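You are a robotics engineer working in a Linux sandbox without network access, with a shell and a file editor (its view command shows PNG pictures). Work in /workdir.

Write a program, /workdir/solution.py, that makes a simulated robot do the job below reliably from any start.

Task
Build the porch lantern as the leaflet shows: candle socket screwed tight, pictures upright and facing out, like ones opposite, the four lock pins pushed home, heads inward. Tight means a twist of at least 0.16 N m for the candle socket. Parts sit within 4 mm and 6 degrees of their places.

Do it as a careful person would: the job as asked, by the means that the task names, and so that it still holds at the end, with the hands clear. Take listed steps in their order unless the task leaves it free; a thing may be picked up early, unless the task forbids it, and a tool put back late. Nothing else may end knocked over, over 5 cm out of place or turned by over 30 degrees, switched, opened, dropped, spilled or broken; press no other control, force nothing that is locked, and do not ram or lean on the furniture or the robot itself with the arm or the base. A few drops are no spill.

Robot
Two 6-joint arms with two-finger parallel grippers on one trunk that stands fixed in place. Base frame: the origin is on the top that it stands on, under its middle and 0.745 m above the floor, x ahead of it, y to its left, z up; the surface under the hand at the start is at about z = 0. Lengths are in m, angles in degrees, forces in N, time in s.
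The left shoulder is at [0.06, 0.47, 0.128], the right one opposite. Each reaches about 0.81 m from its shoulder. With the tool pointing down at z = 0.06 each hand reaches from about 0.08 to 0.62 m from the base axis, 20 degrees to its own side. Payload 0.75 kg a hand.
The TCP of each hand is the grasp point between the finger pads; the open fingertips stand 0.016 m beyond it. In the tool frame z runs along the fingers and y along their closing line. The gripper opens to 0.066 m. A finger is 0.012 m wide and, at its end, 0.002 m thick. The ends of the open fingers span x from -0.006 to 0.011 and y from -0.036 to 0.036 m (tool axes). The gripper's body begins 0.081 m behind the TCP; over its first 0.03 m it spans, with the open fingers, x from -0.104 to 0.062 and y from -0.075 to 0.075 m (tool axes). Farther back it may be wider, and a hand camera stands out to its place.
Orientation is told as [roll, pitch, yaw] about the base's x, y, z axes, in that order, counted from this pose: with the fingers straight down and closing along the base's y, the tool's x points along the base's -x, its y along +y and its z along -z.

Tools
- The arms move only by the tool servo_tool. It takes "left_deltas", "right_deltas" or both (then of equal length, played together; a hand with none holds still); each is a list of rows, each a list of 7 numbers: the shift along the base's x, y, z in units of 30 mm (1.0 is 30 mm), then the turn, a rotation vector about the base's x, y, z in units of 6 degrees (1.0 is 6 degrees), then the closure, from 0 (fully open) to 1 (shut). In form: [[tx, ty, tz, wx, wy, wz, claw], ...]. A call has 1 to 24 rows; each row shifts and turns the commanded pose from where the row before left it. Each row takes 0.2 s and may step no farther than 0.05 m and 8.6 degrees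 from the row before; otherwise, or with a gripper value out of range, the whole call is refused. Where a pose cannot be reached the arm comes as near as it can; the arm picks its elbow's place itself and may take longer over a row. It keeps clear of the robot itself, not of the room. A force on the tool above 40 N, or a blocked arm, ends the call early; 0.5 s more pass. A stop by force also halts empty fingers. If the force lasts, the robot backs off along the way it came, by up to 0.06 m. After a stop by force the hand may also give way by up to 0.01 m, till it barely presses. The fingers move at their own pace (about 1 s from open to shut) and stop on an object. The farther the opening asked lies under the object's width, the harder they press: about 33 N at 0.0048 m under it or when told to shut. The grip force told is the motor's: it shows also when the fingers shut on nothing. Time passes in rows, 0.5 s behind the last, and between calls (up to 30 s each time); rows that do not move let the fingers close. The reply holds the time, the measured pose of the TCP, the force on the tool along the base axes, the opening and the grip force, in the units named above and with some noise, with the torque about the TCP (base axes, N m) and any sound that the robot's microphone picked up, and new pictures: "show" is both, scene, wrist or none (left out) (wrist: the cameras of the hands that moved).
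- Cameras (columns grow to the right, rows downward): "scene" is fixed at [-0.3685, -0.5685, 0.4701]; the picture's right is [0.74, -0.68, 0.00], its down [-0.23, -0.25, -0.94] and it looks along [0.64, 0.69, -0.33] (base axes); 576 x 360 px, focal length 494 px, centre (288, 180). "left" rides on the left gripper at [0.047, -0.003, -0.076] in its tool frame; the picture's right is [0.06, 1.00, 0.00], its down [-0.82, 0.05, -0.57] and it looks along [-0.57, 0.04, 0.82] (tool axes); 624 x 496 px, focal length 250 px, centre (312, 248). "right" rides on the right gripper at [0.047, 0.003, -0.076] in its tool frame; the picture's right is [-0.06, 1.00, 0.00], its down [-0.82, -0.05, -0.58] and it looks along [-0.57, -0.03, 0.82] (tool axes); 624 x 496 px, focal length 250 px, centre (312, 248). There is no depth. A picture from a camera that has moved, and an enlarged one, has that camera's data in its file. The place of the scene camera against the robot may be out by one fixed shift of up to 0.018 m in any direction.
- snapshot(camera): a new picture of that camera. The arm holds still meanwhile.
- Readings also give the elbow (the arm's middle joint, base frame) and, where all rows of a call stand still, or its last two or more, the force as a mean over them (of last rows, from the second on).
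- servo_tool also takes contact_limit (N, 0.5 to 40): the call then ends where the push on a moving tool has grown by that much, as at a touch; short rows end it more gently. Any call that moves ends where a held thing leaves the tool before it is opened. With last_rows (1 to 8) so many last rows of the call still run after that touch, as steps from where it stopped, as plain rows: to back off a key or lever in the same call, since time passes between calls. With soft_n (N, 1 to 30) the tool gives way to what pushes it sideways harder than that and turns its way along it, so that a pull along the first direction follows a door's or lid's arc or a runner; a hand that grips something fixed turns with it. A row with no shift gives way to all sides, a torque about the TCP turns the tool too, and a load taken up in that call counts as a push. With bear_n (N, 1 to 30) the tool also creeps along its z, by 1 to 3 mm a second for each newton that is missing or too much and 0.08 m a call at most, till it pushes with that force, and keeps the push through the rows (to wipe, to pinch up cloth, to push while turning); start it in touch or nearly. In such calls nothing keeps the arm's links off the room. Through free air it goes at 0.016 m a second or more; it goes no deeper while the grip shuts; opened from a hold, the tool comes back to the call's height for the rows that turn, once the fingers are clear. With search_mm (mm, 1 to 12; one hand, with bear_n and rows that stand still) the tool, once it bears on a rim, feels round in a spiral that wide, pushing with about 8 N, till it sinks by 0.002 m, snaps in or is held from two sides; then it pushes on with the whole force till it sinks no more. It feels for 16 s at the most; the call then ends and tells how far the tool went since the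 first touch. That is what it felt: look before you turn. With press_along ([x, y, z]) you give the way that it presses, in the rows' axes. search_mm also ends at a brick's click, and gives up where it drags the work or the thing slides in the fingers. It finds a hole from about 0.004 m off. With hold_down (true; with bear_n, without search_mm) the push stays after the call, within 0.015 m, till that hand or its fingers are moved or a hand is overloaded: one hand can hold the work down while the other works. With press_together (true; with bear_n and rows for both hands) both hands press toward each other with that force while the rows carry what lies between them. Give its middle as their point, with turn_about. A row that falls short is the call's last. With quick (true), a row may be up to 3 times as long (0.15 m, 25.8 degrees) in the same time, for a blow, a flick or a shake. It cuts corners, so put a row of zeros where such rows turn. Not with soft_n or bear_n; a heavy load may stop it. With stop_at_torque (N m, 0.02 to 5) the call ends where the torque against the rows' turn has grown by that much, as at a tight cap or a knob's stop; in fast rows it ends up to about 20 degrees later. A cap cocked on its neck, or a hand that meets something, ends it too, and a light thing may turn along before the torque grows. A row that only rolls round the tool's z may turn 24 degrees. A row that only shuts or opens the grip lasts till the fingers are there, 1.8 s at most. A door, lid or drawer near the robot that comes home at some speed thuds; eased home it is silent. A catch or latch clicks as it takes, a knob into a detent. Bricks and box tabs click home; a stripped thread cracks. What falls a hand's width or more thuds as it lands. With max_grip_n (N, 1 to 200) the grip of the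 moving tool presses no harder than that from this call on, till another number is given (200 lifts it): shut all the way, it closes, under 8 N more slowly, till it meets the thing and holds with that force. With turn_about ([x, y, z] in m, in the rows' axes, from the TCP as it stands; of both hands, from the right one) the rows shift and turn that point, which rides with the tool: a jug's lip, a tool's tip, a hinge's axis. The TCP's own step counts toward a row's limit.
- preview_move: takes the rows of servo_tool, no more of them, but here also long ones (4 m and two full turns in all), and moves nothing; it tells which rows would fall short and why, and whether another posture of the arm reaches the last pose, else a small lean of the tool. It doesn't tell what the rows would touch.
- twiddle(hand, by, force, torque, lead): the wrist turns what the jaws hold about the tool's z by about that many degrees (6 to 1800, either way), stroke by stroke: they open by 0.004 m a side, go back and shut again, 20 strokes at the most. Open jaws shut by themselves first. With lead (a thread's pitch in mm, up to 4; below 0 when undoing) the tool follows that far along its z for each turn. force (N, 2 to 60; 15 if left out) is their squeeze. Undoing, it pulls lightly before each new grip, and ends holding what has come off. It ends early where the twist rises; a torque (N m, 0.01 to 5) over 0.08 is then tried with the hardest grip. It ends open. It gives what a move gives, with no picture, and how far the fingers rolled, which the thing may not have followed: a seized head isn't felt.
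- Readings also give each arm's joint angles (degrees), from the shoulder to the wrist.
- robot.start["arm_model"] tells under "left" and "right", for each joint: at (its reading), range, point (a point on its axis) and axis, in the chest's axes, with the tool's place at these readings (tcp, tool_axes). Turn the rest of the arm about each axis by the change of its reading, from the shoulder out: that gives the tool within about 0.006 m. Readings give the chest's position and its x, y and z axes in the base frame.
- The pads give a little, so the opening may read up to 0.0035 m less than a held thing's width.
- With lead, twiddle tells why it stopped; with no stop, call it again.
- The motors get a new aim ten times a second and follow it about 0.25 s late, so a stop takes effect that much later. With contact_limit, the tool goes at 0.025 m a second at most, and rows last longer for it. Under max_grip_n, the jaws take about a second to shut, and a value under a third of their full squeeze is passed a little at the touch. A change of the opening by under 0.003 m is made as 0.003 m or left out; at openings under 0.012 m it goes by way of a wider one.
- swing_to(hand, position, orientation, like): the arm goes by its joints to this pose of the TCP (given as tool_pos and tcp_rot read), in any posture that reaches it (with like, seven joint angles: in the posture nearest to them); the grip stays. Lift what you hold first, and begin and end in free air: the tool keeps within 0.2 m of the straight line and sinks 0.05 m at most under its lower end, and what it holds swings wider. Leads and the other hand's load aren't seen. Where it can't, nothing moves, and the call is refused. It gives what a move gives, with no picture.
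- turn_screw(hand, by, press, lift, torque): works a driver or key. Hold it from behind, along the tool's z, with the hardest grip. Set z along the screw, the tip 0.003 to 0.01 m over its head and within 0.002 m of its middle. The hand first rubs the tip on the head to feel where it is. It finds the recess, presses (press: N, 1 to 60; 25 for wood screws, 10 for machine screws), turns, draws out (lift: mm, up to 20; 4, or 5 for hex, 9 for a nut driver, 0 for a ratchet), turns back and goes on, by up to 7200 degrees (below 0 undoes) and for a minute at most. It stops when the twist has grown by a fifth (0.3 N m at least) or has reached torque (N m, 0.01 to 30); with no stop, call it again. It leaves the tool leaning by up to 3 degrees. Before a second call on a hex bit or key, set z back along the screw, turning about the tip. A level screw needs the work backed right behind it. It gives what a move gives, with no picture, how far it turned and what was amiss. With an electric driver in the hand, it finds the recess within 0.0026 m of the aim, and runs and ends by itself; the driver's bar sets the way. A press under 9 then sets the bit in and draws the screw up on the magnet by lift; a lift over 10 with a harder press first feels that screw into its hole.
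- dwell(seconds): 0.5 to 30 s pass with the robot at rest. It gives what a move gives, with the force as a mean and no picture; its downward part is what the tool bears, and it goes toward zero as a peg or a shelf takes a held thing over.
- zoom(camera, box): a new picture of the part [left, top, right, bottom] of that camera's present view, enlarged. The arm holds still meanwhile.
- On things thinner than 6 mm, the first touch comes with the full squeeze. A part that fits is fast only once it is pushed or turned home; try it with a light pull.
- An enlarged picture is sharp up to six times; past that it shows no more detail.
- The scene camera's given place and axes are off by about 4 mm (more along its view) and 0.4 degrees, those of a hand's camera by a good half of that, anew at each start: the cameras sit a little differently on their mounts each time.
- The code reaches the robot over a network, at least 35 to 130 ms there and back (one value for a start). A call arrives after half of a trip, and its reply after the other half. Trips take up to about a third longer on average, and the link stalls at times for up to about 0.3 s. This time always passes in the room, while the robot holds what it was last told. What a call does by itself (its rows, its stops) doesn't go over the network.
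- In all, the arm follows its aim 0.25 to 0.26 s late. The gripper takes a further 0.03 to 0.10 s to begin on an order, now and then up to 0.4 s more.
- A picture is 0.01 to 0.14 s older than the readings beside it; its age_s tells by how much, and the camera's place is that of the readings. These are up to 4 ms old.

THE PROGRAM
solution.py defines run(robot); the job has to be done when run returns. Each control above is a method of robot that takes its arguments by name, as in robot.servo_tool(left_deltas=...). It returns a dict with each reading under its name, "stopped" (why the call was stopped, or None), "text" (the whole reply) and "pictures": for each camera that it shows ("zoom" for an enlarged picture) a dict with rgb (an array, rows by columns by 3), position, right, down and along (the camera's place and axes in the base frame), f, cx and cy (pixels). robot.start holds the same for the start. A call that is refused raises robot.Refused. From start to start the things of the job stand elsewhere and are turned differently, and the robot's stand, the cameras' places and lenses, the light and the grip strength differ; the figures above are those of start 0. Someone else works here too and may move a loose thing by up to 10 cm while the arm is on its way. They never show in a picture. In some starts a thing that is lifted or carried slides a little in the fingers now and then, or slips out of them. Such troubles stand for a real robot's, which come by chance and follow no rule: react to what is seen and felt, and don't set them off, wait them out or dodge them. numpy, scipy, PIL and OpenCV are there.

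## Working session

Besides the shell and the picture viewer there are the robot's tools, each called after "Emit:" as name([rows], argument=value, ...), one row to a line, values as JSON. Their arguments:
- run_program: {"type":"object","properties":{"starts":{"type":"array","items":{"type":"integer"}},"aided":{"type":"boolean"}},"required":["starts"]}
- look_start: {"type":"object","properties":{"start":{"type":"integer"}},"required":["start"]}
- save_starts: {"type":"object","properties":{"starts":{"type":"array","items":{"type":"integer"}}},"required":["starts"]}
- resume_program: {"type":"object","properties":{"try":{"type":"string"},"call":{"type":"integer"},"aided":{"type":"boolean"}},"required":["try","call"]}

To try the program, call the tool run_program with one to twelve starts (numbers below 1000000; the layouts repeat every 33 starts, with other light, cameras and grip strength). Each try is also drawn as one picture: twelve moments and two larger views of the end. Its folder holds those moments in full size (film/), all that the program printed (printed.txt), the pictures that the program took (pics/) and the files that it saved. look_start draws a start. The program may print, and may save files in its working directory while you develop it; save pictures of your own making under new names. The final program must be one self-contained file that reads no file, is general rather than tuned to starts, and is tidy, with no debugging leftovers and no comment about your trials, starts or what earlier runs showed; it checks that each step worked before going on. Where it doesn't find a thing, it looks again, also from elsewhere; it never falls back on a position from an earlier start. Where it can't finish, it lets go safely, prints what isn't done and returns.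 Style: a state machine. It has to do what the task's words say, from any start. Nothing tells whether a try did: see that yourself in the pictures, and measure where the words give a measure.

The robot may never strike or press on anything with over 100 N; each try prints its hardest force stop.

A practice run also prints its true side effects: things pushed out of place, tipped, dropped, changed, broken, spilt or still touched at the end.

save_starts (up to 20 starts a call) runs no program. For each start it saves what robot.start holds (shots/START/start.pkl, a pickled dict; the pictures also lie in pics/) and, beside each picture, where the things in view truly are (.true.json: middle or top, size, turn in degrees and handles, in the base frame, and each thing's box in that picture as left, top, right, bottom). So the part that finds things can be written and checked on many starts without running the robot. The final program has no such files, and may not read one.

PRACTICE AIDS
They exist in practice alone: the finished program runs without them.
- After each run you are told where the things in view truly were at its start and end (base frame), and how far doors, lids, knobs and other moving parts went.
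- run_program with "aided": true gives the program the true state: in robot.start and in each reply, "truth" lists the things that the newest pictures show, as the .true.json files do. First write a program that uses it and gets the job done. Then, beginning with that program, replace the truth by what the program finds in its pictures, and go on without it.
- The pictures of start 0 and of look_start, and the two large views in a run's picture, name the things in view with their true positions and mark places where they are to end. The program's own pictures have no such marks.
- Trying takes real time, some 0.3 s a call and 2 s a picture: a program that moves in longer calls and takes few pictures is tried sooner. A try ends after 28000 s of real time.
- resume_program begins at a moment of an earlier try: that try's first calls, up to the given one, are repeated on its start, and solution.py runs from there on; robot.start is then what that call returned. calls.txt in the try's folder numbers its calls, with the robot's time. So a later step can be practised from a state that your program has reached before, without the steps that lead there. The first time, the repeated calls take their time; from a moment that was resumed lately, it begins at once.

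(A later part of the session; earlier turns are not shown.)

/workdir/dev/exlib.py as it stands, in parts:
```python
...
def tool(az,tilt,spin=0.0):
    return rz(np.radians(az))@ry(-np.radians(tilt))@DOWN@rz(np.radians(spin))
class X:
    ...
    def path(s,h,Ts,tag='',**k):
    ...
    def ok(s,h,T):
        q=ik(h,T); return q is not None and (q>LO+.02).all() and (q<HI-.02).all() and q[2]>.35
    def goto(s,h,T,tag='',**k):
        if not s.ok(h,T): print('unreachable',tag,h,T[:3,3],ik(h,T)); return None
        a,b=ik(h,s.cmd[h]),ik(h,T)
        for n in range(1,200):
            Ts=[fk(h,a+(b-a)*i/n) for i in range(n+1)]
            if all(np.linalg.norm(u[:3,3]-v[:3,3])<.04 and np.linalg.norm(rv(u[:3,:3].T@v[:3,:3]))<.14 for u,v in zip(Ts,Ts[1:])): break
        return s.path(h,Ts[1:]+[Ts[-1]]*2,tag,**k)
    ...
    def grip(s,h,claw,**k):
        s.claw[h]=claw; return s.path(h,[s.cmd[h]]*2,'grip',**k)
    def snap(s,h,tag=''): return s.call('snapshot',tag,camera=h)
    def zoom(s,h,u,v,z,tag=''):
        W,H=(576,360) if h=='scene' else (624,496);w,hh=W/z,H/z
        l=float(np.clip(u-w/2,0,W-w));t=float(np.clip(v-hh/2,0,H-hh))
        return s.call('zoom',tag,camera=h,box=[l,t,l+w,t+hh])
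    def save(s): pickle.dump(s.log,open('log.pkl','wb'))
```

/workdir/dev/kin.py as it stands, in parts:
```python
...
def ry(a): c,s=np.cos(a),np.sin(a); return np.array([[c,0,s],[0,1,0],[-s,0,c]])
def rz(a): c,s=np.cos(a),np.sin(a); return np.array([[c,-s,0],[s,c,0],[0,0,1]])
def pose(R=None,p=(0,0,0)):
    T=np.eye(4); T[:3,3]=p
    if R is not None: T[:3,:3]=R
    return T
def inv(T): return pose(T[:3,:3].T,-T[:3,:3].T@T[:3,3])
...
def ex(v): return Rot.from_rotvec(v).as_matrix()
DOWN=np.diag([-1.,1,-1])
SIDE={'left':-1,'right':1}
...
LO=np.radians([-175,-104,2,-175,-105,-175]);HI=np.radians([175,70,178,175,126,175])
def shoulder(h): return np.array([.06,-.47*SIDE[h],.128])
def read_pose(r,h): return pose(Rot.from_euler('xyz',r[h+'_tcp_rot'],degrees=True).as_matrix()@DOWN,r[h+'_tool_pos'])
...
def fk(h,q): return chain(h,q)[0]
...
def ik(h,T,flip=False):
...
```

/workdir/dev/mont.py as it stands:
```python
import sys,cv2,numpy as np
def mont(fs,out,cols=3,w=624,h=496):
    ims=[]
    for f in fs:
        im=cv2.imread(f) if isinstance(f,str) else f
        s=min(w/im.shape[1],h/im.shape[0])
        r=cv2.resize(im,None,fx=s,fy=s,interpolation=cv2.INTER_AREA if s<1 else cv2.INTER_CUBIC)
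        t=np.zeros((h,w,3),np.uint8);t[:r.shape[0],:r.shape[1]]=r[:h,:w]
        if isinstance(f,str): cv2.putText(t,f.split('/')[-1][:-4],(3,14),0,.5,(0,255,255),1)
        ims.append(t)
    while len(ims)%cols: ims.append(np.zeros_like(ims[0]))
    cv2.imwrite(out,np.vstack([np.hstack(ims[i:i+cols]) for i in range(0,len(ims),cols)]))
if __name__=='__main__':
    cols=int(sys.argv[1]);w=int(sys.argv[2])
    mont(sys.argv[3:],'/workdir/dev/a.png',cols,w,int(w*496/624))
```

```bash
cd /workdir
cat >> dev/exlib.py <<'E'
CAL={'left':([.6,0,-.5,-1.8,-.7,-4.6],[-1.3,-1.1,.1],[.1,0,0],[-7.3,2.3,-2.4],[-.2,.2,0]),'right':([-1.6,0,-.4,6.7,-1.3,2.6],[3.1,3.9,.6],[.2,0,0],[-3.8,-8.1,-1.5],[.3,-.1,0])}
def _cal(h):
    o,ct,cr,bt,br=[np.array(v,float) for v in CAL[h]]
    return np.radians(o),pose(ex(np.radians(cr)),ct/1e3),pose(ex(np.radians(br)),shoulder(h)+bt/1e3)@pose(None,-shoulder(h))
def true_of(h,T):
    o,c,b=_cal(h);q=ik(h,T);return b@fk(h,q+o)@c
def read_of(h,T):
    o,c,b=_cal(h);q=ik(h,inv(b)@T@inv(c));return T if q is None else fk(h,q-o)
def campose(p):
    R=np.array([p['right'],p['down'],p['along']]).T;u,_,v=np.linalg.svd(R);return pose(u@v,p['position'])
def proj(p,C,X):
    Y=(X-C[:3,3])@C[:3,:3];return Y[...,:2]/Y[...,2:]*p['f']+[p['cx']-.5,p['cy']-.5]
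def zoom_at(x,h,P,z,tag=''):
    p=x.r.start['pictures'][h];M=inv(read_pose(x.r.start,h))@campose(p)
    u=proj(p,true_of(h,read_pose(x.last,h))@M,np.array(P,float));return x.zoom(h,u[0],u[1],z,tag)
def view(x,h,P,az,t,sp,d,z,tag='',via=.08):
    R=tool(az,t,sp);T=pose(R,np.array(P)-R[:,2]*d);U=T.copy();U[2,3]+=via
    if not x.ok(h,read_of(h,T)): print('unreach',tag,np.degrees(ik(h,T)) if ik(h,T) is not None else None);return
    if via and x.goto(h,read_of(h,U),tag) is None: return
    x.goto(h,read_of(h,T),tag)
    for k in np.atleast_1d(z): zoom_at(x,h,P,k,tag)
    if via: x.goto(h,read_of(h,U),tag)
E
cat > dev/e2.py <<'E'
def run(robot):
    x=X(robot)
    G=np.array([.30,.12,.33])
    x.goto('right',read_of('right',pose(tool(90,90,0),[.30,-.16,.36])))
    for sp in(0,90):
        x.goto('left',read_of('left',pose(tool(-20,55,sp),[.38,.14,.28])))
        zoom_at(x,'right',[.31,.15,.33],1.5,'gripper')
    x.snap('left','open')
    for c in(.5,1):
        x.grip('left',c);x.snap('left','closed');print(x.last['left_grip_width'],x.last['left_gripper_force'])
    zoom_at(x,'right',[.36,.145,.295],4,'gripper')
    x.goto('left',read_of('left',pose(tool(-20,55,0),[.38,.14,.28])))
    zoom_at(x,'right',[.36,.145,.295],4,'gripper')
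    x.grip('left',0)
    x.goto('right',pose(tool(0,30),[.3,-.45,.3]))
    view(x,'left',[.40,.25,.2],-30,10,0,.06,[2],'posts top',0)
    view(x,'left',[.367,.223,.2],-30,5,0,.05,[6],'post top',0)
    view(x,'left',[.375,.288,.185],-7,60,0,.07,[5],'post x')
    view(x,'left',[.439,.279,.185],-97,60,0,.07,[5],'post y')
    view(x,'left',[.376,.449,.02],0,10,0,.17,[1.8],'frame',.1)
    view(x,'left',[.376,.449,.02],45,45,0,.17,[2.5],'frame',.1)
    x.goto('left',pose(tool(-60,20),[.2,.25,.28]))
    view(x,'left',[.212,.184,.04],-70,50,0,.10,[3],'candle',.1)
    view(x,'left',[.135,-.042,.008],-90,5,0,.07,[4],'pin',.1)
    view(x,'left',[.135,-.042,.008],-19,45,0,.07,[4],'pin',.1)
    view(x,'left',[.323,.031,.037],-82,45,0,.07,[6],'stud',.1)
    view(x,'left',[.255,.082,.032],-82,15,0,.06,[6],'hole',.1)
    x.goto('left',pose(tool(0,30),[.25,.45,.3]))
    view(x,'right',[.563,-.222,.02],26,20,0,.08,[5],'socket',.15)
    view(x,'right',[.563,-.222,.02],60,50,0,.08,[5],'socket',.15)
    x.goto('right',pose(tool(40,20),[.3,-.25,.3]))
    view(x,'right',[.313,-.216,.14],17,5,0,.1,[1.7],'panels',0)
    view(x,'right',[.253,-.234,.08],17,45,0,.14,[1.7],'panel',.1)
    x.save()
E
cat dev/kin.py dev/exlib.py dev/e2.py > solution.py
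```

```text
(no output)
```

Emit:
run_program(starts=[0])

```text
start 0: the program ran to its end; ended at 116 s after 73 calls; force stops 0; side effects: none; picture: runs/007_start0/film.png
truly, at the start (base frame, m): lantern base middle [0.323, 0.031, 0.021], turned -172.0 degrees; battery candle middle [0.212, 0.184, 0.037], turned -67.0 degrees; grooved post middle [0.375, 0.288, 0.105], turned -97.0 degrees; grooved post middle [0.439, 0.279, 0.105], turned -7.0 degrees; lock pin middle [0.278, 0.213, 0.008], turned -67.0 degrees; grooved post middle [0.367, 0.223, 0.105], turned -97.0 degrees; lock pin middle [0.135, -0.042, 0.008], turned -109.0 degrees; grooved post middle [0.431, 0.215, 0.105], turned -7.0 degrees; lock pin middle [0.498, 0.079, 0.008], turned -117.0 degrees; maple panel middle [0.253, -0.234, 0.078], turned -73.0 degrees; pine panel middle [0.288, -0.223, 0.078], turned -73.0 degrees; maple panel middle [0.379, -0.196, 0.078], turned -73.0 degrees; pine panel middle [0.33, -0.211, 0.078], turned -73.0 degrees; lantern frame middle [0.376, 0.449, 0.022], turned 135.0 degrees; candle socket middle [0.563, -0.222, 0.015], turned 157.0 degrees; panel holder middle [0.313, -0.216, 0.013], turned -73.0 degrees
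truly, at the end (base frame, m): lantern base middle [0.323, 0.031, 0.021], turned -172.0 degrees; battery candle middle [0.212, 0.184, 0.037], turned -67.0 degrees; grooved post middle [0.375, 0.288, 0.105], turned -97.0 degrees; grooved post middle [0.439, 0.279, 0.105], turned -7.0 degrees; lock pin middle [0.278, 0.213, 0.008], turned -67.0 degrees; grooved post middle [0.367, 0.223, 0.105], turned -97.0 degrees; lock pin middle [0.135, -0.042, 0.008], turned -109.0 degrees; grooved post middle [0.431, 0.215, 0.105], turned -7.0 degrees; lock pin middle [0.498, 0.079, 0.008], turned -117.0 degrees; maple panel middle [0.253, -0.234, 0.078], turned -73.0 degrees; pine panel middle [0.288, -0.223, 0.078], turned -73.0 degrees; maple panel middle [0.379, -0.196, 0.078], turned -73.0 degrees; pine panel middle [0.33, -0.211, 0.078], turned -73.0 degrees; lantern frame middle [0.376, 0.449, 0.022], turned 135.0 degrees; candle socket middle [0.563, -0.222, 0.015], turned 157.0 degrees; panel holder middle [0.313, -0.216, 0.013], turned -73.0 degrees
0.033 0.2
0.0 26.0
```

```bash
cd /workdir; ls runs/007_start0/pics/*.png | grep -v 000_ | xargs -n1 basename | tr '\n' ' '; python3 dev/mont.py 3 624 $(ls runs/007_start0/pics/*.png | grep -v 000_ | sed -n '1,3p;5,7p')
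```

```text
004_zoom.png 007_zoom.png 008_left.png 010_left.png 012_left.png 013_zoom.png 016_zoom.png 021_zoom.png 023_zoom.png 027_zoom.png 033_zoom.png 038_zoom.png 043_zoom.png 049_zoom.png 054_zoom.png 059_zoom.png 065_zoom.png 070_zoom.png 076_zoom.png 081_zoom.png 086_zoom.png 090_zoom.png 
```

View /workdir/dev/a.png

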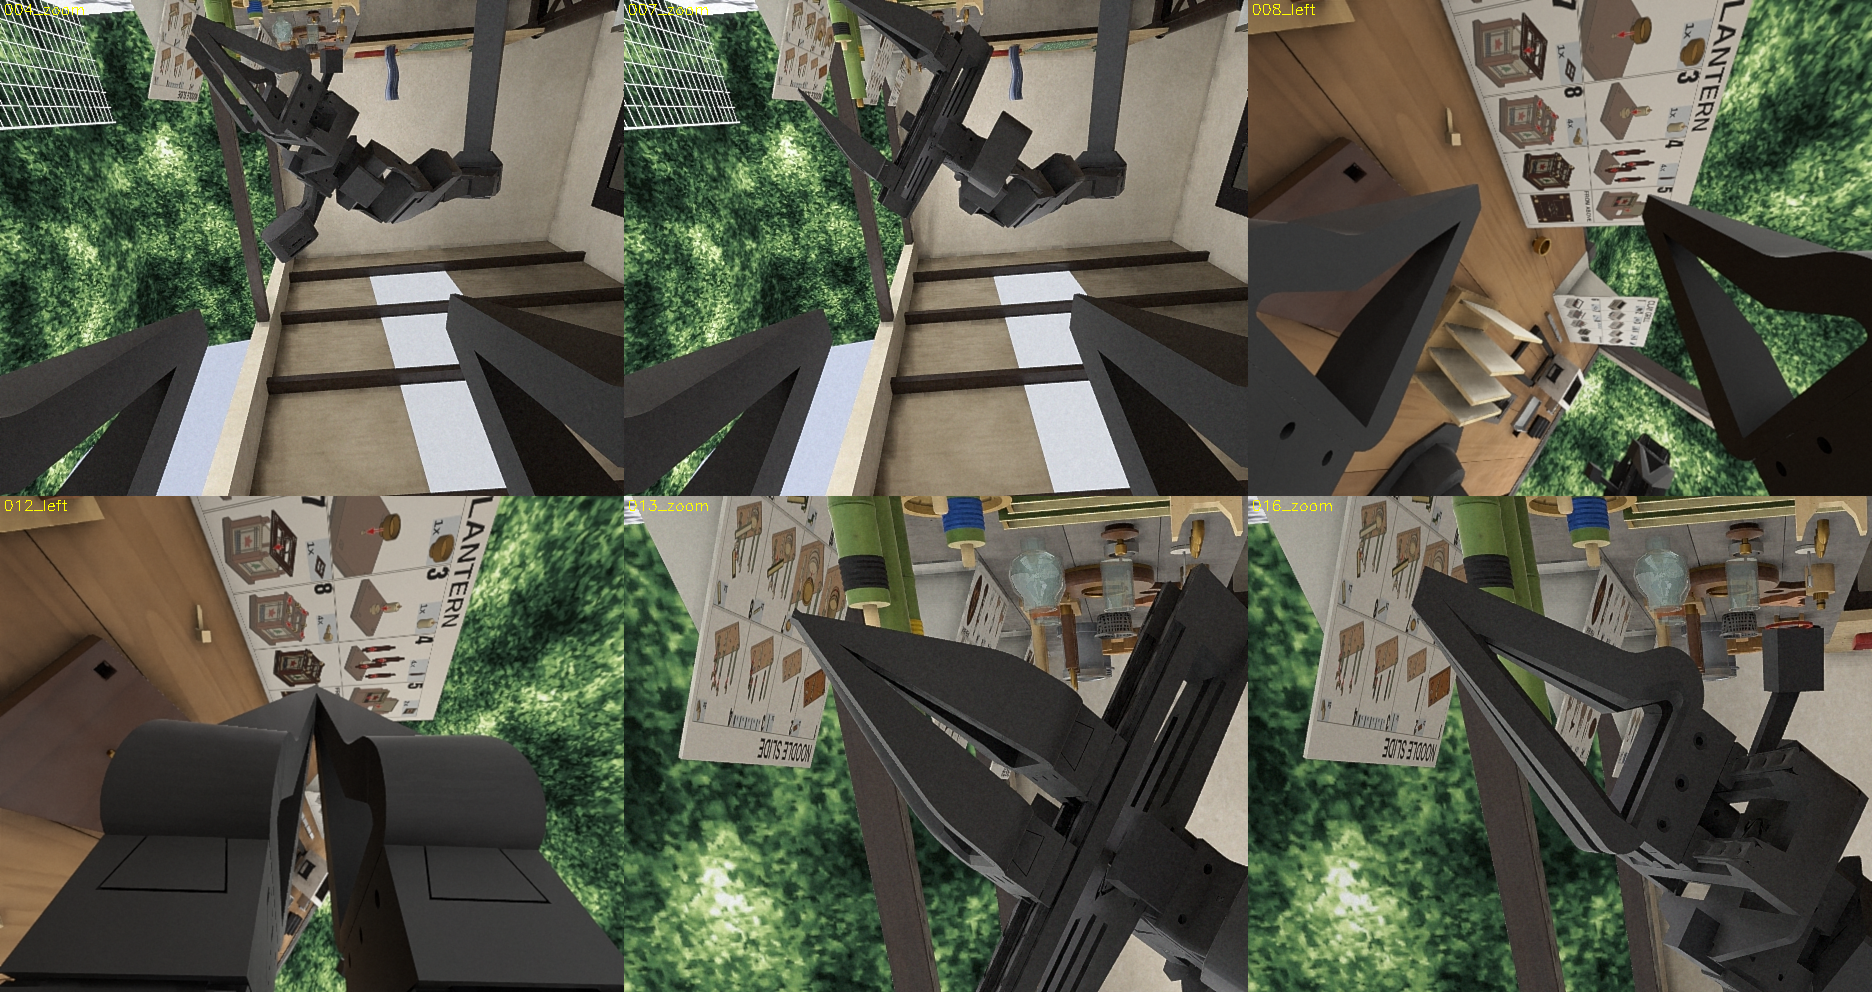

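```bash
cd /workdir; python3 dev/mont.py 3 624 runs/007_start0/pics/0{21,23,27,33,38,43}_zoom.png; cp dev/a.png dev/b.png;  python3 dev/mont.py 3 624 runs/007_start0/pics/0{49,54,59,65,70,76,81,86,90}_zoom.png
```

```text
(no output)
```

View /workdir/dev/b.png

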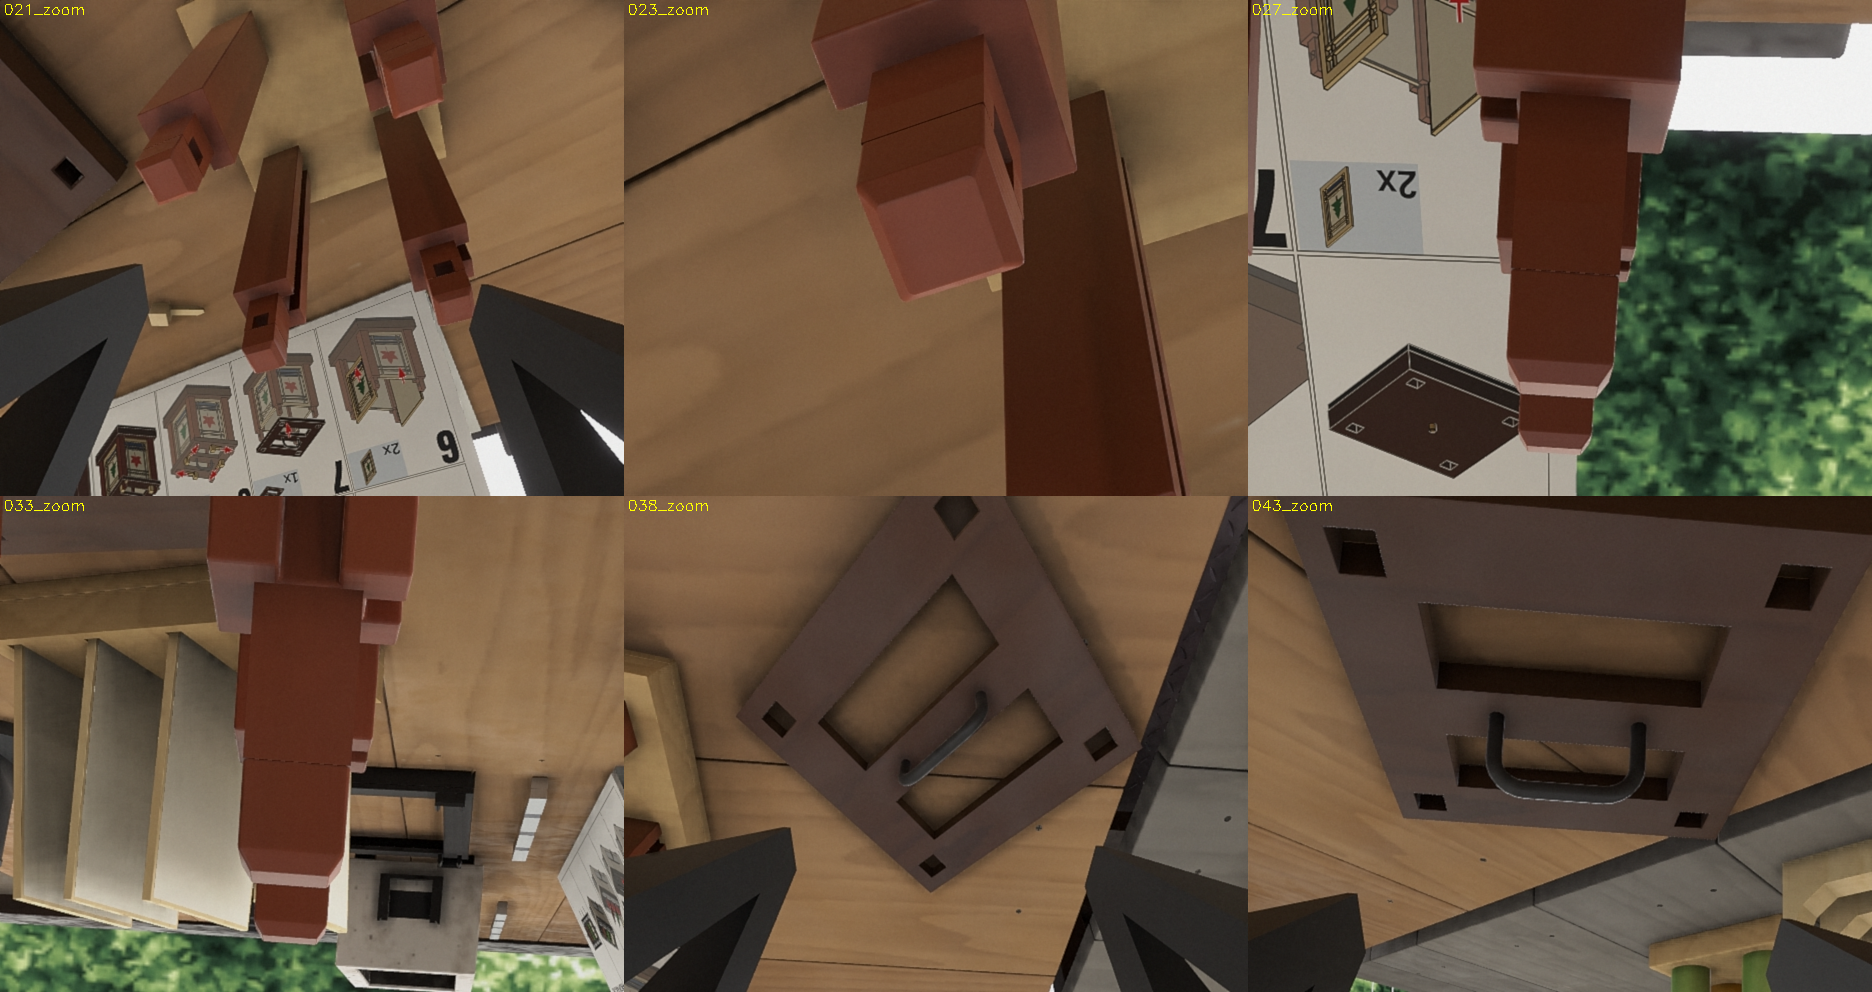

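View /workdir/dev/a.png

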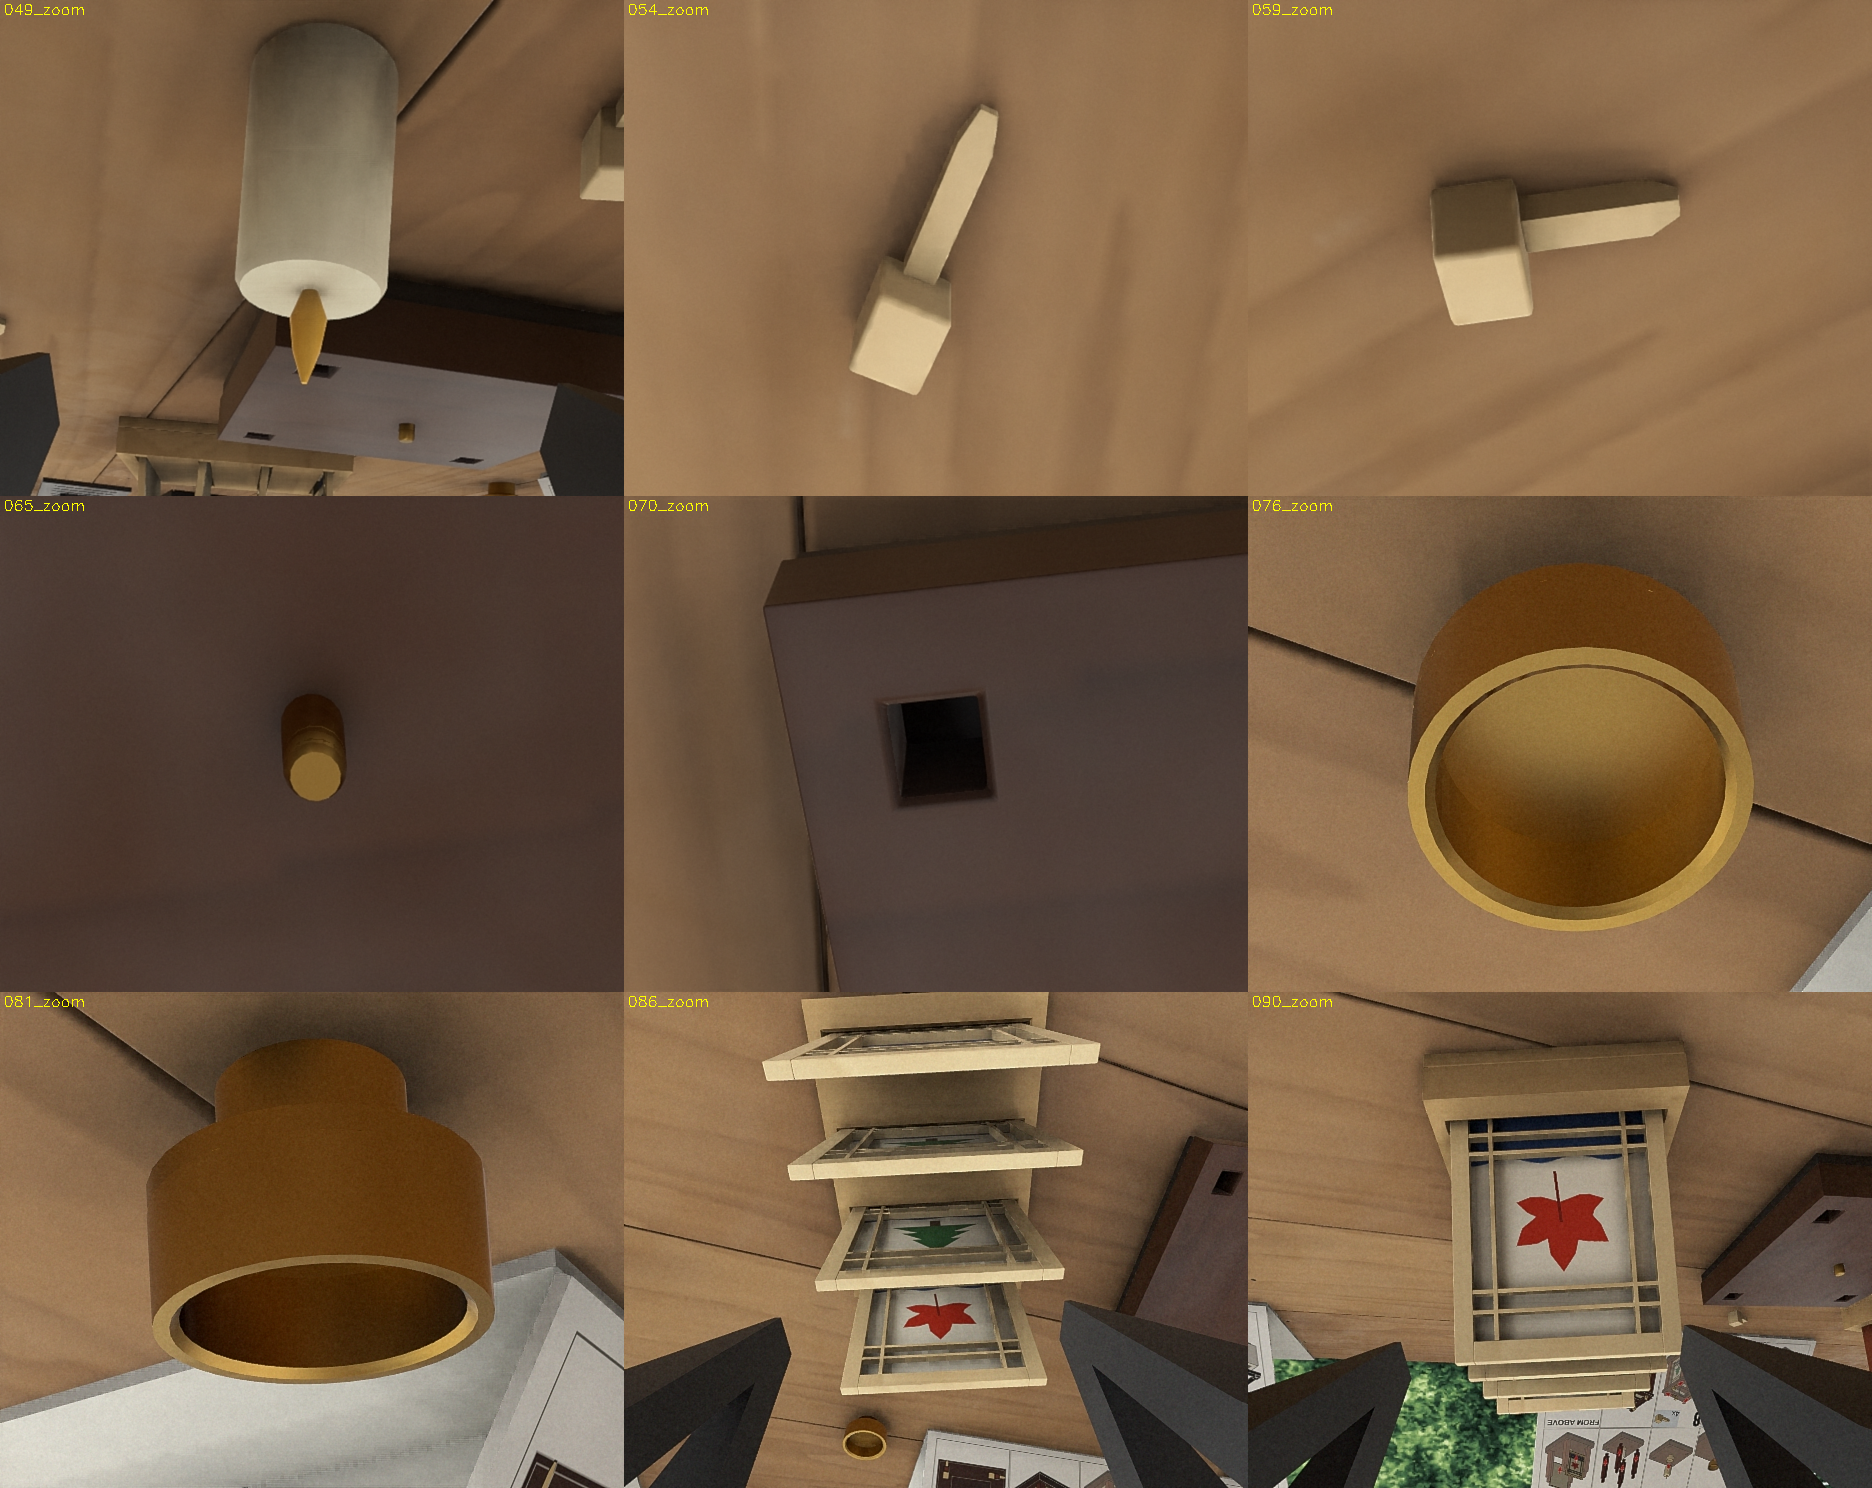

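```bash
cd /workdir; cat > dev/truth.py <<'E'
import json,numpy as np
def things(s):
    th={}
    for c in ('scene','left','right'):
        for t in json.load(open(f'/workdir/shots/{s}/pics/000_{c}.true.json'))['things']: th[(t['name'],tuple(t['centre']))]=t
    return list(th.values())
E
python3 - <<'E'
import sys; sys.path.insert(0,'dev')
from truth import *
for s in range(33):
    T=things(s);g=lambda n:[t for t in T if n in t['name']]
    b=g('lantern base')[0];P=g('grooved');Q=[t for t in g(' panel')];f=g('lantern frame')[0]
    pc=np.mean([t['centre'] for t in P],0);qc=np.mean([t['centre'] for t in Q],0)
    Q.sort(key=lambda t:t['centre'][0]);P.sort(key=lambda t:np.arctan2(t['centre'][1]-pc[1],t['centre'][0]-pc[0]))
    print(s,'B',b['centre'][:2],int((b['yaw']+45)%90-45),'P',pc[:2].round(2),[int(t['yaw']) for t in P],max(t['tilt'] for t in P),'Q',qc[:2].round(2),''.join(t['name'][0] for t in Q),sorted({int(t['yaw']) for t in Q}),max(t['tilt'] for t in Q),'F',np.round(f['centre'][:2],2),int(f['yaw']),'S',[np.round(t['centre'][:2],2).tolist() for t in g('socket')],'C',[np.round(t['centre'][:2],2).tolist() for t in g('battery')])
print([t for t in things(5) if 'holder' in t['name']])
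A=np.array([t['centre'] for s in range(33) for t in things(s) if t['name']=='lock pin']);print(A.min(0),A.max(0),np.sort(np.hypot(A[:,0]-.06,A[:,1]-.47)).round(2))
E
```

```text
0 B [0.323, 0.031] 8 P [0.4  0.25] [-97, -7, -7, -97] 0 Q [ 0.31 -0.22] mppm [-73] 3 F [0.38 0.45] 135 S [[0.56, -0.22]] C [[0.21, 0.18]]
1 B [0.319, 0.095] 0 P [0.44 0.3 ] [-122, -32, -32, -122] 0 Q [ 0.32 -0.19] mppm [-60] 3 F [0.51 0.49] -87 S [[0.51, 0.08]] C [[0.15, 0.03]]
2 B [0.434, 0.019] -8 P [0.41 0.26] [-98, -8, -8, -98] 0 Q [ 0.37 -0.18] mppm [-83] 3 F [0.34 0.44] 11 S [[0.28, 0.16]] C [[0.54, -0.22]]
3 B [0.454, 0.06] -40 P [0.45 0.34] [-86, 4, 4, -86] 0 Q [ 0.41 -0.16] mppm [-108] 3 F [0.41 0.53] 137 S [[0.26, -0.02]] C [[0.17, -0.1]]
4 B [0.315, 0.049] -9 P [0.44 0.3 ] [-94, -4, -4, -94] 0 Q [ 0.48 -0.19] mppm [-94] 3 F [0.51 0.48] 2 S [[0.45, 0.06]] C [[0.08, -0.08]]
5 B [0.356, -0.011] 2 P [0.34 0.26] [-78, 12, 12, -78] 0 Q [ 0.35 -0.22] mppm [-70] 3 F [0.38 0.46] -91 S [[0.18, 0.14]] C [[0.22, 0.06]]
6 B [0.338, 0.174] 7 P [0.36 0.35] [-92, -2, -2, -92] 0 Q [ 0.39 -0.08] mppm [-62] 3 F [0.47 0.52] 173 S [[0.53, -0.06]] C [[0.3, 0.05]]
7 B [0.393, 0.055] -10 P [0.35 0.23] [-85, 5, 5, -85] 0 Q [ 0.26 -0.18] mppm [-79] 3 F [0.45 0.45] -86 S [[0.42, -0.08]] C [[0.24, -0.3]]
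8 B [0.334, 0.083] -2 P [0.34 0.26] [-101, -11, -11, -101] 0 Q [ 0.36 -0.21] mppm [-120] 3 F [0.42 0.5 ] 108 S [[0.15, 0.04]] C [[0.47, 0.01]]
9 B [0.376, 0.126] 16 P [0.39 0.41] [-89, 1, 1, -89] 0 Q [ 0.45 -0.08] mppm [-70] 3 F [0.28 0.58] 25 S [[0.3, 0.3]] C [[0.08, 0.1]]
10 B [0.33, 0.089] -5 P [0.26 0.28] [-74, 16, 16, -74] 0 Q [ 0.37 -0.22] mppm [-109] 3 F [0.29 0.45] 175 S [[0.44, -0.08]] C [[0.2, -0.01]]
11 B [0.366, 0.084] 17 P [0.41 0.32] [-104, -14, -14, -104] 0 Q [ 0.34 -0.19] mppm [-106] 3 F [0.41 0.5 ] 6 S [[0.22, 0.15]] C [[0.23, -0.04]]
12 B [0.475, 0.077] 20 P [0.42 0.33] [-58, 32, 32, -58] 0 Q [ 0.46 -0.14] mppm [-113] 3 F [0.49 0.53] -122 S [[0.26, -0.21]] C [[0.3, 0.05]]
13 B [0.251, 0.022] 20 P [0.32 0.26] [-54, 36, 36, -54] 0 Q [ 0.35 -0.21] mppm [-64] 3 F [0.54 0.34] -124 S [[0.4, -0.05]] C [[0.2, -0.16]]
14 B [0.383, 0.061] 1 P [0.36 0.26] [-57, 33, 33, -57] 0 Q [ 0.35 -0.14] mppm [-93] 3 F [0.26 0.46] -165 S [[0.5, -0.07]] C [[0.14, -0.01]]
15 B [0.325, 0.034] 23 P [0.23 0.22] [-87, 3, 3, -87] 0 Q [ 0.31 -0.19] mppm [-82] 3 F [0.48 0.4 ] -24 S [[0.48, 0.02]] C [[0.5, -0.23]]
16 B [0.378, -0.009] -29 P [0.45 0.21] [-103, -13, -13, -103] 0 Q [ 0.44 -0.22] mppm [-113] 3 F [0.4 0.4] 130 S [[0.14, -0.02]] C [[0.18, -0.13]]
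17 B [0.293, 0.053] 6 P [0.45 0.27] [-81, 9, 9, -81] 0 Q [ 0.36 -0.14] mppm [-80] 3 F [0.34 0.46] 28 S [[0.19, -0.14]] C [[0.38, -0.28]]
18 B [0.458, 0.093] -32 P [0.49 0.32] [-83, 7, 7, -83] 0 Q [ 0.41 -0.13] mppm [-66] 3 F [0.48 0.55] 169 S [[0.17, 0.15]] C [[0.27, 0.2]]
19 B [0.423, 0.223] -27 P [0.41 0.42] [-89, 1, 1, -89] 0 Q [0.4  0.01] mppm [-76] 3 F [0.49 0.6 ] 166 S [[0.48, -0.13]] C [[0.13, 0.23]]
20 B [0.318, 0.022] -2 P [0.38 0.28] [-107, -17, -17, -107] 0 Q [ 0.25 -0.19] mppm [-100] 3 F [0.42 0.46] 12 S [[0.17, 0.05]] C [[0.44, -0.14]]
21 B [0.411, 0.044] 41 P [0.27 0.27] [-108, -18, -18, -108] 0 Q [ 0.36 -0.17] mppm [-76] 3 F [0.3  0.44] -1 S [[0.17, 0.08]] C [[0.51, -0.11]]
22 B [0.344, 0.073] -10 P [0.26 0.25] [-77, 13, 13, -77] 0 Q [ 0.39 -0.12] mppm [-103] 3 F [0.36 0.44] -71 S [[0.21, -0.08]] C [[0.12, 0.16]]
23 B [0.353, 0.128] 13 P [0.42 0.34] [-110, -20, -20, -110] 0 Q [ 0.31 -0.09] mppm [-126] 3 F [0.47 0.51] -173 S [[0.16, 0.11]] C [[0.46, -0.08]]
24 B [0.346, 0.062] -5 P [0.27 0.26] [-81, 9, 9, -81] 0 Q [ 0.38 -0.25] mppm [-91] 3 F [0.47 0.44] 129 S [[0.36, -0.07]] C [[0.16, -0.01]]
25 B [0.199, 0.129] 40 P [0.3  0.35] [-74, 16, 16, -74] 0 Q [ 0.35 -0.13] mppm [-59] 3 F [0.46 0.54] 37 S [[0.5, -0.17]] C [[0.16, -0.08]]
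26 B [0.364, 0.099] 3 P [0.41 0.32] [-87, 3, 3, -87] 0 Q [ 0.41 -0.13] mppm [-76] 3 F [0.4  0.55] -105 S [[0.21, -0.18]] C [[0.18, 0.19]]
27 B [0.315, 0.154] -13 P [0.42 0.35] [-87, 3, 3, -87] 0 Q [ 0.46 -0.08] mppm [-92] 3 F [0.49 0.54] -178 S [[0.16, 0.09]] C [[0.24, -0.05]]
28 B [0.327, 0.078] 0 P [0.43 0.24] [-96, -6, -6, -96] 0 Q [ 0.33 -0.25] mppm [-81] 3 F [0.37 0.39] -90 S [[0.57, -0.17]] C [[0.35, -0.04]]
29 B [0.446, 0.048] -38 P [0.39 0.25] [-90, 0, 0, -90] 0 Q [ 0.5 -0.2] mppm [-96] 3 F [0.49 0.43] -45 S [[0.3, -0.18]] C [[0.22, 0.0]]
30 B [0.28, -0.036] -3 P [0.28 0.28] [-76, 14, 14, -76] 0 Q [ 0.39 -0.21] mppm [-86] 3 F [0.48 0.46] 47 S [[0.08, 0.07]] C [[0.18, -0.27]]
31 B [0.382, 0.018] 25 P [0.31 0.28] [-117, -27, -27, -117] 0 Q [ 0.38 -0.18] mppm [-95] 3 F [0.37 0.48] 138 S [[0.21, -0.06]] C [[0.3, -0.31]]
32 B [0.453, 0.101] -44 P [0.41 0.34] [-101, -11, -11, -101] 0 Q [ 0.44 -0.1 ] mppm [-99] 3 F [0.45 0.54] 127 S [[0.16, 0.11]] C [[0.28, -0.16]]
[{'name': 'post holder', 'centre': [0.34, 0.262, 0.016], 'size': [0.112, 0.112, 0.031], 'yaw': -78.0, 'tilt': 0, 'foot_top_z': [0.0, 0.031], 'box': [489, 81, 624, 200]}]
[ 0.012 -0.078  0.008] [0.565 0.653 0.008] [0.12 0.12 0.13 0.13 0.14 0.14 0.14 0.15 0.15 0.15 0.15 0.15 0.15 0.17
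 0.17 0.17 0.18 0.19 0.19 0.19 0.19 0.19 0.2  0.2  0.2  0.2  0.21 0.21
 0.21 0.21 0.21 0.21 0.22 0.22 0.23 0.23 0.24 0.24 0.26 0.26 0.26 0.26
 0.26 0.27 0.27 0.28 0.28 0.28 0.29 0.29 0.29 0.29 0.29 0.3  0.3  0.3
 0.3  0.31 0.31 0.31 0.33 0.33 0.33 0.34 0.34 0.34 0.35 0.35 0.35 0.35
 0.36 0.36 0.38 0.38 0.38 0.38 0.38 0.38 0.39 0.39 0.4  0.41 0.41 0.41
 0.42 0.42 0.42 0.42 0.42 0.44 0.44 0.45 0.45 0.45 0.45 0.46 0.46 0.46
 0.47 0.47 0.49 0.5  0.5  0.5  0.5  0.51 0.51 0.52 0.52 0.53 0.53 0.54
 0.54 0.54 0.54 0.55 0.56 0.56 0.56 0.59 0.6  0.61]
```

```bash
cd /workdir
cat > dev/reach.py <<'E'
import sys; sys.path.insert(0,'dev')
from truth import *
from kin import *
import itertools
def tool(az,tilt,spin=0.0): return rz(np.radians(az))@ry(-np.radians(tilt))@DOWN@rz(np.radians(spin))
def ok(h,T):
    for fl in(0,1):
        q=ik(h,T,fl)
        if q is not None and (q>LO+.06).all() and (q<HI-.06).all() and q[2]>np.radians(28) and abs(q[4])>.25: return True
    return False
def up(T,d): U=T.copy();U[2,3]+=d;return U
for s in range(33):
    T=things(s);g=lambda n:[t for t in T if n in t['name']]
    b=g('lantern base')[0];B=pose(rz(np.radians((b['yaw']+45)%90-45)),[*b['centre'][:2],.032])
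    P=[pose(rz(np.radians(t['yaw'])),[*t['centre'][:2],.031]) for t in g('grooved')]
    tg=[B@pose(rz(k*np.pi/2))@pose(None,[-.06,-.06,0]) for k in range(4)]
    def best(h,A,Z,grasps,l1,l2):
        for t,G in grasps:
            if ok(h,A@G) and ok(h,up(A@G,l1)) and ok(h,Z@G) and ok(h,up(Z@G,l2)): return t
        return 999
    gr=[(t,pose(tool(az,t,sp),[0,0,.15])) for t in range(0,91,10) for az in(0,90,180,270) for sp in(0,180)]
    M=np.array([[best('left',A,Z,gr,.04,.035) for Z in tg] for A in P])
    pm=min(itertools.permutations(range(4)),key=lambda p:sorted((M[i,p[i]] for i in range(4)),reverse=True))
    Q=sorted(g(' panel'),key=lambda t:t['centre'][0]);Qp=[pose(rz(np.radians(t['yaw'])),[*t['centre'][:2],.008]) for t in Q]
    tq=[B@pose(rz(k*np.pi/2))@pose(None,[0,-.06,0]) for k in range(4)]
    gq=[(t,pose(tool(az,t,sp),[0,0,.128])) for t in range(0,91,10) for az in(0,180) for sp in(0,180)]
    N=np.array([[best('right',A,Z,gq,.03,.145) for Z in tq] for A in Qp])
    NR=[best('right',Z,Z,gq,.0,.145) for Z in tq];NL=[best('left',Z,Z,gq,.0,.145) for Z in tq]
    pq=min((p for p in itertools.permutations(range(4)) if (p[0]-p[3])%2==0),key=lambda p:sorted((N[i,p[i]] for i in range(4)),reverse=True))
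    f=g('lantern frame')[0];F=pose(rz(np.radians(f['yaw'])),[*f['centre'][:2],0])
    gf=[(t,pose(tool(az,t,sp),[0,0,.036])) for t in range(0,91,10) for az in(0,180) for sp in(0,180)]
    fr=[best('left',F,up(B,.137)@pose(rz(k*np.pi/2)),gf,.1,.045) for k in range(4)]
    print(s,'posts',[int(M[i,pm[i]]) for i in range(4)],'panels',[int(N[i,pq[i]]) for i in range(4)],pq,'R',NR,'L',NL,'frame',fr)
E
python3 dev/reach.py
```

```text
0 posts [10, 20, 0, 0] panels [30, 50, 20, 70] (0, 1, 3, 2) R [30, 50, 70, 20] L [70, 30, 0, 10] frame [10, 10, 10, 10]
1 posts [0, 10, 0, 0] panels [60, 60, 40, 999] (0, 1, 3, 2) R [60, 60, 999, 40] L [20, 10, 0, 0] frame [0, 0, 0, 0]
2 posts [30, 60, 30, 0] panels [50, 999, 40, 999] (0, 1, 3, 2) R [50, 60, 999, 40] L [60, 70, 30, 30] frame [30, 40, 30, 40]
3 posts [0, 30, 30, 0] panels [999, 999, 50, 999] (0, 1, 3, 2) R [999, 50, 999, 50] L [30, 999, 30, 50] frame [20, 90, 20, 999]
4 posts [0, 20, 0, 0] panels [999, 999, 30, 999] (0, 1, 3, 2) R [40, 40, 999, 30] L [40, 30, 0, 0] frame [0, 0, 0, 0]
5 posts [20, 40, 10, 0] panels [20, 40, 20, 60] (0, 1, 3, 2) R [20, 40, 60, 20] L [80, 40, 30, 30] frame [40, 20, 40, 20]
6 posts [0, 0, 0, 0] panels [999, 999, 60, 999] (0, 1, 3, 2) R [90, 999, 999, 60] L [0, 0, 0, 0] frame [0, 0, 0, 0]
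7 posts [10, 40, 10, 0] panels [999, 50, 40, 999] (0, 1, 3, 2) R [60, 50, 999, 40] L [40, 50, 10, 10] frame [10, 20, 10, 20]
8 posts [0, 20, 0, 0] panels [999, 999, 40, 999] (0, 1, 3, 2) R [50, 60, 999, 40] L [30, 20, 0, 0] frame [0, 0, 0, 0]
9 posts [0, 10, 0, 0] panels [999, 999, 60, 999] (0, 1, 3, 2) R [60, 999, 999, 60] L [40, 10, 0, 0] frame [0, 0, 0, 0]
10 posts [0, 10, 0, 0] panels [999, 999, 40, 999] (0, 1, 3, 2) R [60, 50, 999, 40] L [30, 20, 0, 0] frame [0, 0, 0, 0]
11 posts [10, 20, 0, 0] panels [999, 999, 50, 90] (0, 1, 3, 2) R [50, 90, 90, 50] L [60, 20, 0, 10] frame [0, 0, 0, 0]
12 posts [30, 40, 10, 0] panels [999, 999, 80, 999] (0, 1, 3, 2) R [60, 999, 999, 80] L [999, 40, 30, 30] frame [40, 20, 40, 20]
13 posts [10, 10, 0, 0] panels [10, 40, 10, 50] (0, 1, 3, 2) R [10, 40, 50, 10] L [999, 10, 0, 10] frame [0, 0, 0, 0]
14 posts [10, 30, 0, 0] panels [999, 999, 40, 999] (0, 1, 3, 2) R [50, 60, 999, 40] L [50, 40, 10, 10] frame [10, 10, 10, 10]
15 posts [20, 20, 0, 0] panels [30, 999, 30, 50] (0, 1, 3, 2) R [30, 70, 50, 30] L [999, 20, 0, 20] frame [10, 10, 10, 10]
16 posts [20, 40, 30, 0] panels [80, 30, 30, 999] (0, 1, 3, 2) R [50, 30, 999, 30] L [50, 999, 30, 30] frame [30, 40, 30, 40]
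17 posts [0, 10, 0, 0] panels [50, 30, 90, 30] (1, 0, 2, 3) R [30, 50, 90, 30] L [50, 20, 0, 0] frame [0, 0, 0, 0]
18 posts [0, 30, 20, 0] panels [999, 60, 60, 999] (0, 1, 3, 2) R [999, 60, 999, 60] L [30, 999, 20, 30] frame [20, 50, 20, 999]
19 posts [0, 0, 0, 0] panels [999, 999, 999, 999] (0, 1, 3, 2) R [999, 999, 999, 999] L [0, 50, 0, 0] frame [0, 0, 0, 0]
20 posts [10, 0, 30, 0] panels [20, 40, 20, 90] (0, 1, 3, 2) R [20, 40, 90, 20] L [50, 30, 10, 10] frame [10, 10, 10, 10]
21 posts [30, 30, 0, 0] panels [40, 999, 70, 50] (0, 1, 3, 2) R [40, 999, 50, 70] L [999, 30, 50, 30] frame [999, 999, 999, 20]
22 posts [0, 20, 0, 0] panels [999, 999, 40, 999] (0, 1, 3, 2) R [60, 50, 999, 40] L [30, 30, 0, 0] frame [0, 0, 0, 0]
23 posts [0, 10, 0, 0] panels [60, 999, 999, 999] (3, 0, 2, 1) R [60, 999, 999, 50] L [30, 10, 0, 0] frame [0, 0, 0, 0]
24 posts [0, 30, 0, 0] panels [50, 50, 40, 999] (0, 1, 3, 2) R [50, 50, 999, 40] L [40, 30, 0, 0] frame [0, 0, 0, 0]
25 posts [0, 0, 0, 0] panels [40, 999, 40, 70] (0, 1, 3, 2) R [40, 999, 70, 40] L [0, 0, 0, 0] frame [0, 0, 0, 0]
26 posts [0, 20, 0, 0] panels [999, 999, 50, 999] (0, 1, 3, 2) R [60, 70, 999, 50] L [30, 20, 0, 0] frame [0, 0, 0, 0]
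27 posts [0, 0, 0, 0] panels [999, 999, 50, 999] (0, 1, 3, 2) R [999, 60, 999, 50] L [0, 0, 0, 0] frame [0, 0, 0, 0]
28 posts [0, 20, 0, 0] panels [50, 50, 40, 999] (0, 1, 3, 2) R [50, 50, 999, 40] L [30, 20, 0, 0] frame [0, 0, 0, 0]
29 posts [10, 40, 30, 0] panels [999, 999, 50, 999] (0, 1, 3, 2) R [999, 50, 999, 50] L [40, 999, 30, 50] frame [20, 999, 20, 80]
30 posts [20, 40, 10, 0] panels [0, 20, 0, 50] (0, 1, 3, 2) R [0, 20, 50, 0] L [80, 40, 20, 20] frame [30, 20, 30, 20]
31 posts [30, 30, 0, 0] panels [30, 999, 30, 50] (0, 1, 3, 2) R [30, 90, 50, 30] L [999, 30, 30, 30] frame [60, 20, 60, 20]
32 posts [0, 30, 30, 0] panels [999, 999, 70, 999] (0, 1, 3, 2) R [999, 60, 999, 70] L [20, 999, 20, 40] frame [10, 70, 10, 70]
```

```bash
cd /workdir
cat > dev/e3.py <<'E'
def run(robot):
    x=X(robot)
    x.goto('right',pose(tool(0,30),[.3,-.45,.3]))
    for h,T in(('left',pose(tool(-60,30),[.27,.05,.24])),('right',pose(tool(10,10,60),[.36,-.42,.12]))):
        x.goto(h,T);q0=ik(h,T)
        for j in range(6):
            q=q0.copy();st=np.radians([.2,.2,.2,.4,.4,.4][j])
            for sg,n in((1,5),(-1,10),(1,5)):
                for i in range(n):
                    q[j]+=sg*st;x.path(h,[fk(h,q)]*3,f'j{j}')
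        x.goto(h,pose(tool(0,10),[.25,-.42*SIDE[h],.3]))
    x.save()
E
cat dev/kin.py dev/exlib.py dev/e3.py > solution.py
```

```text
(no output)
```

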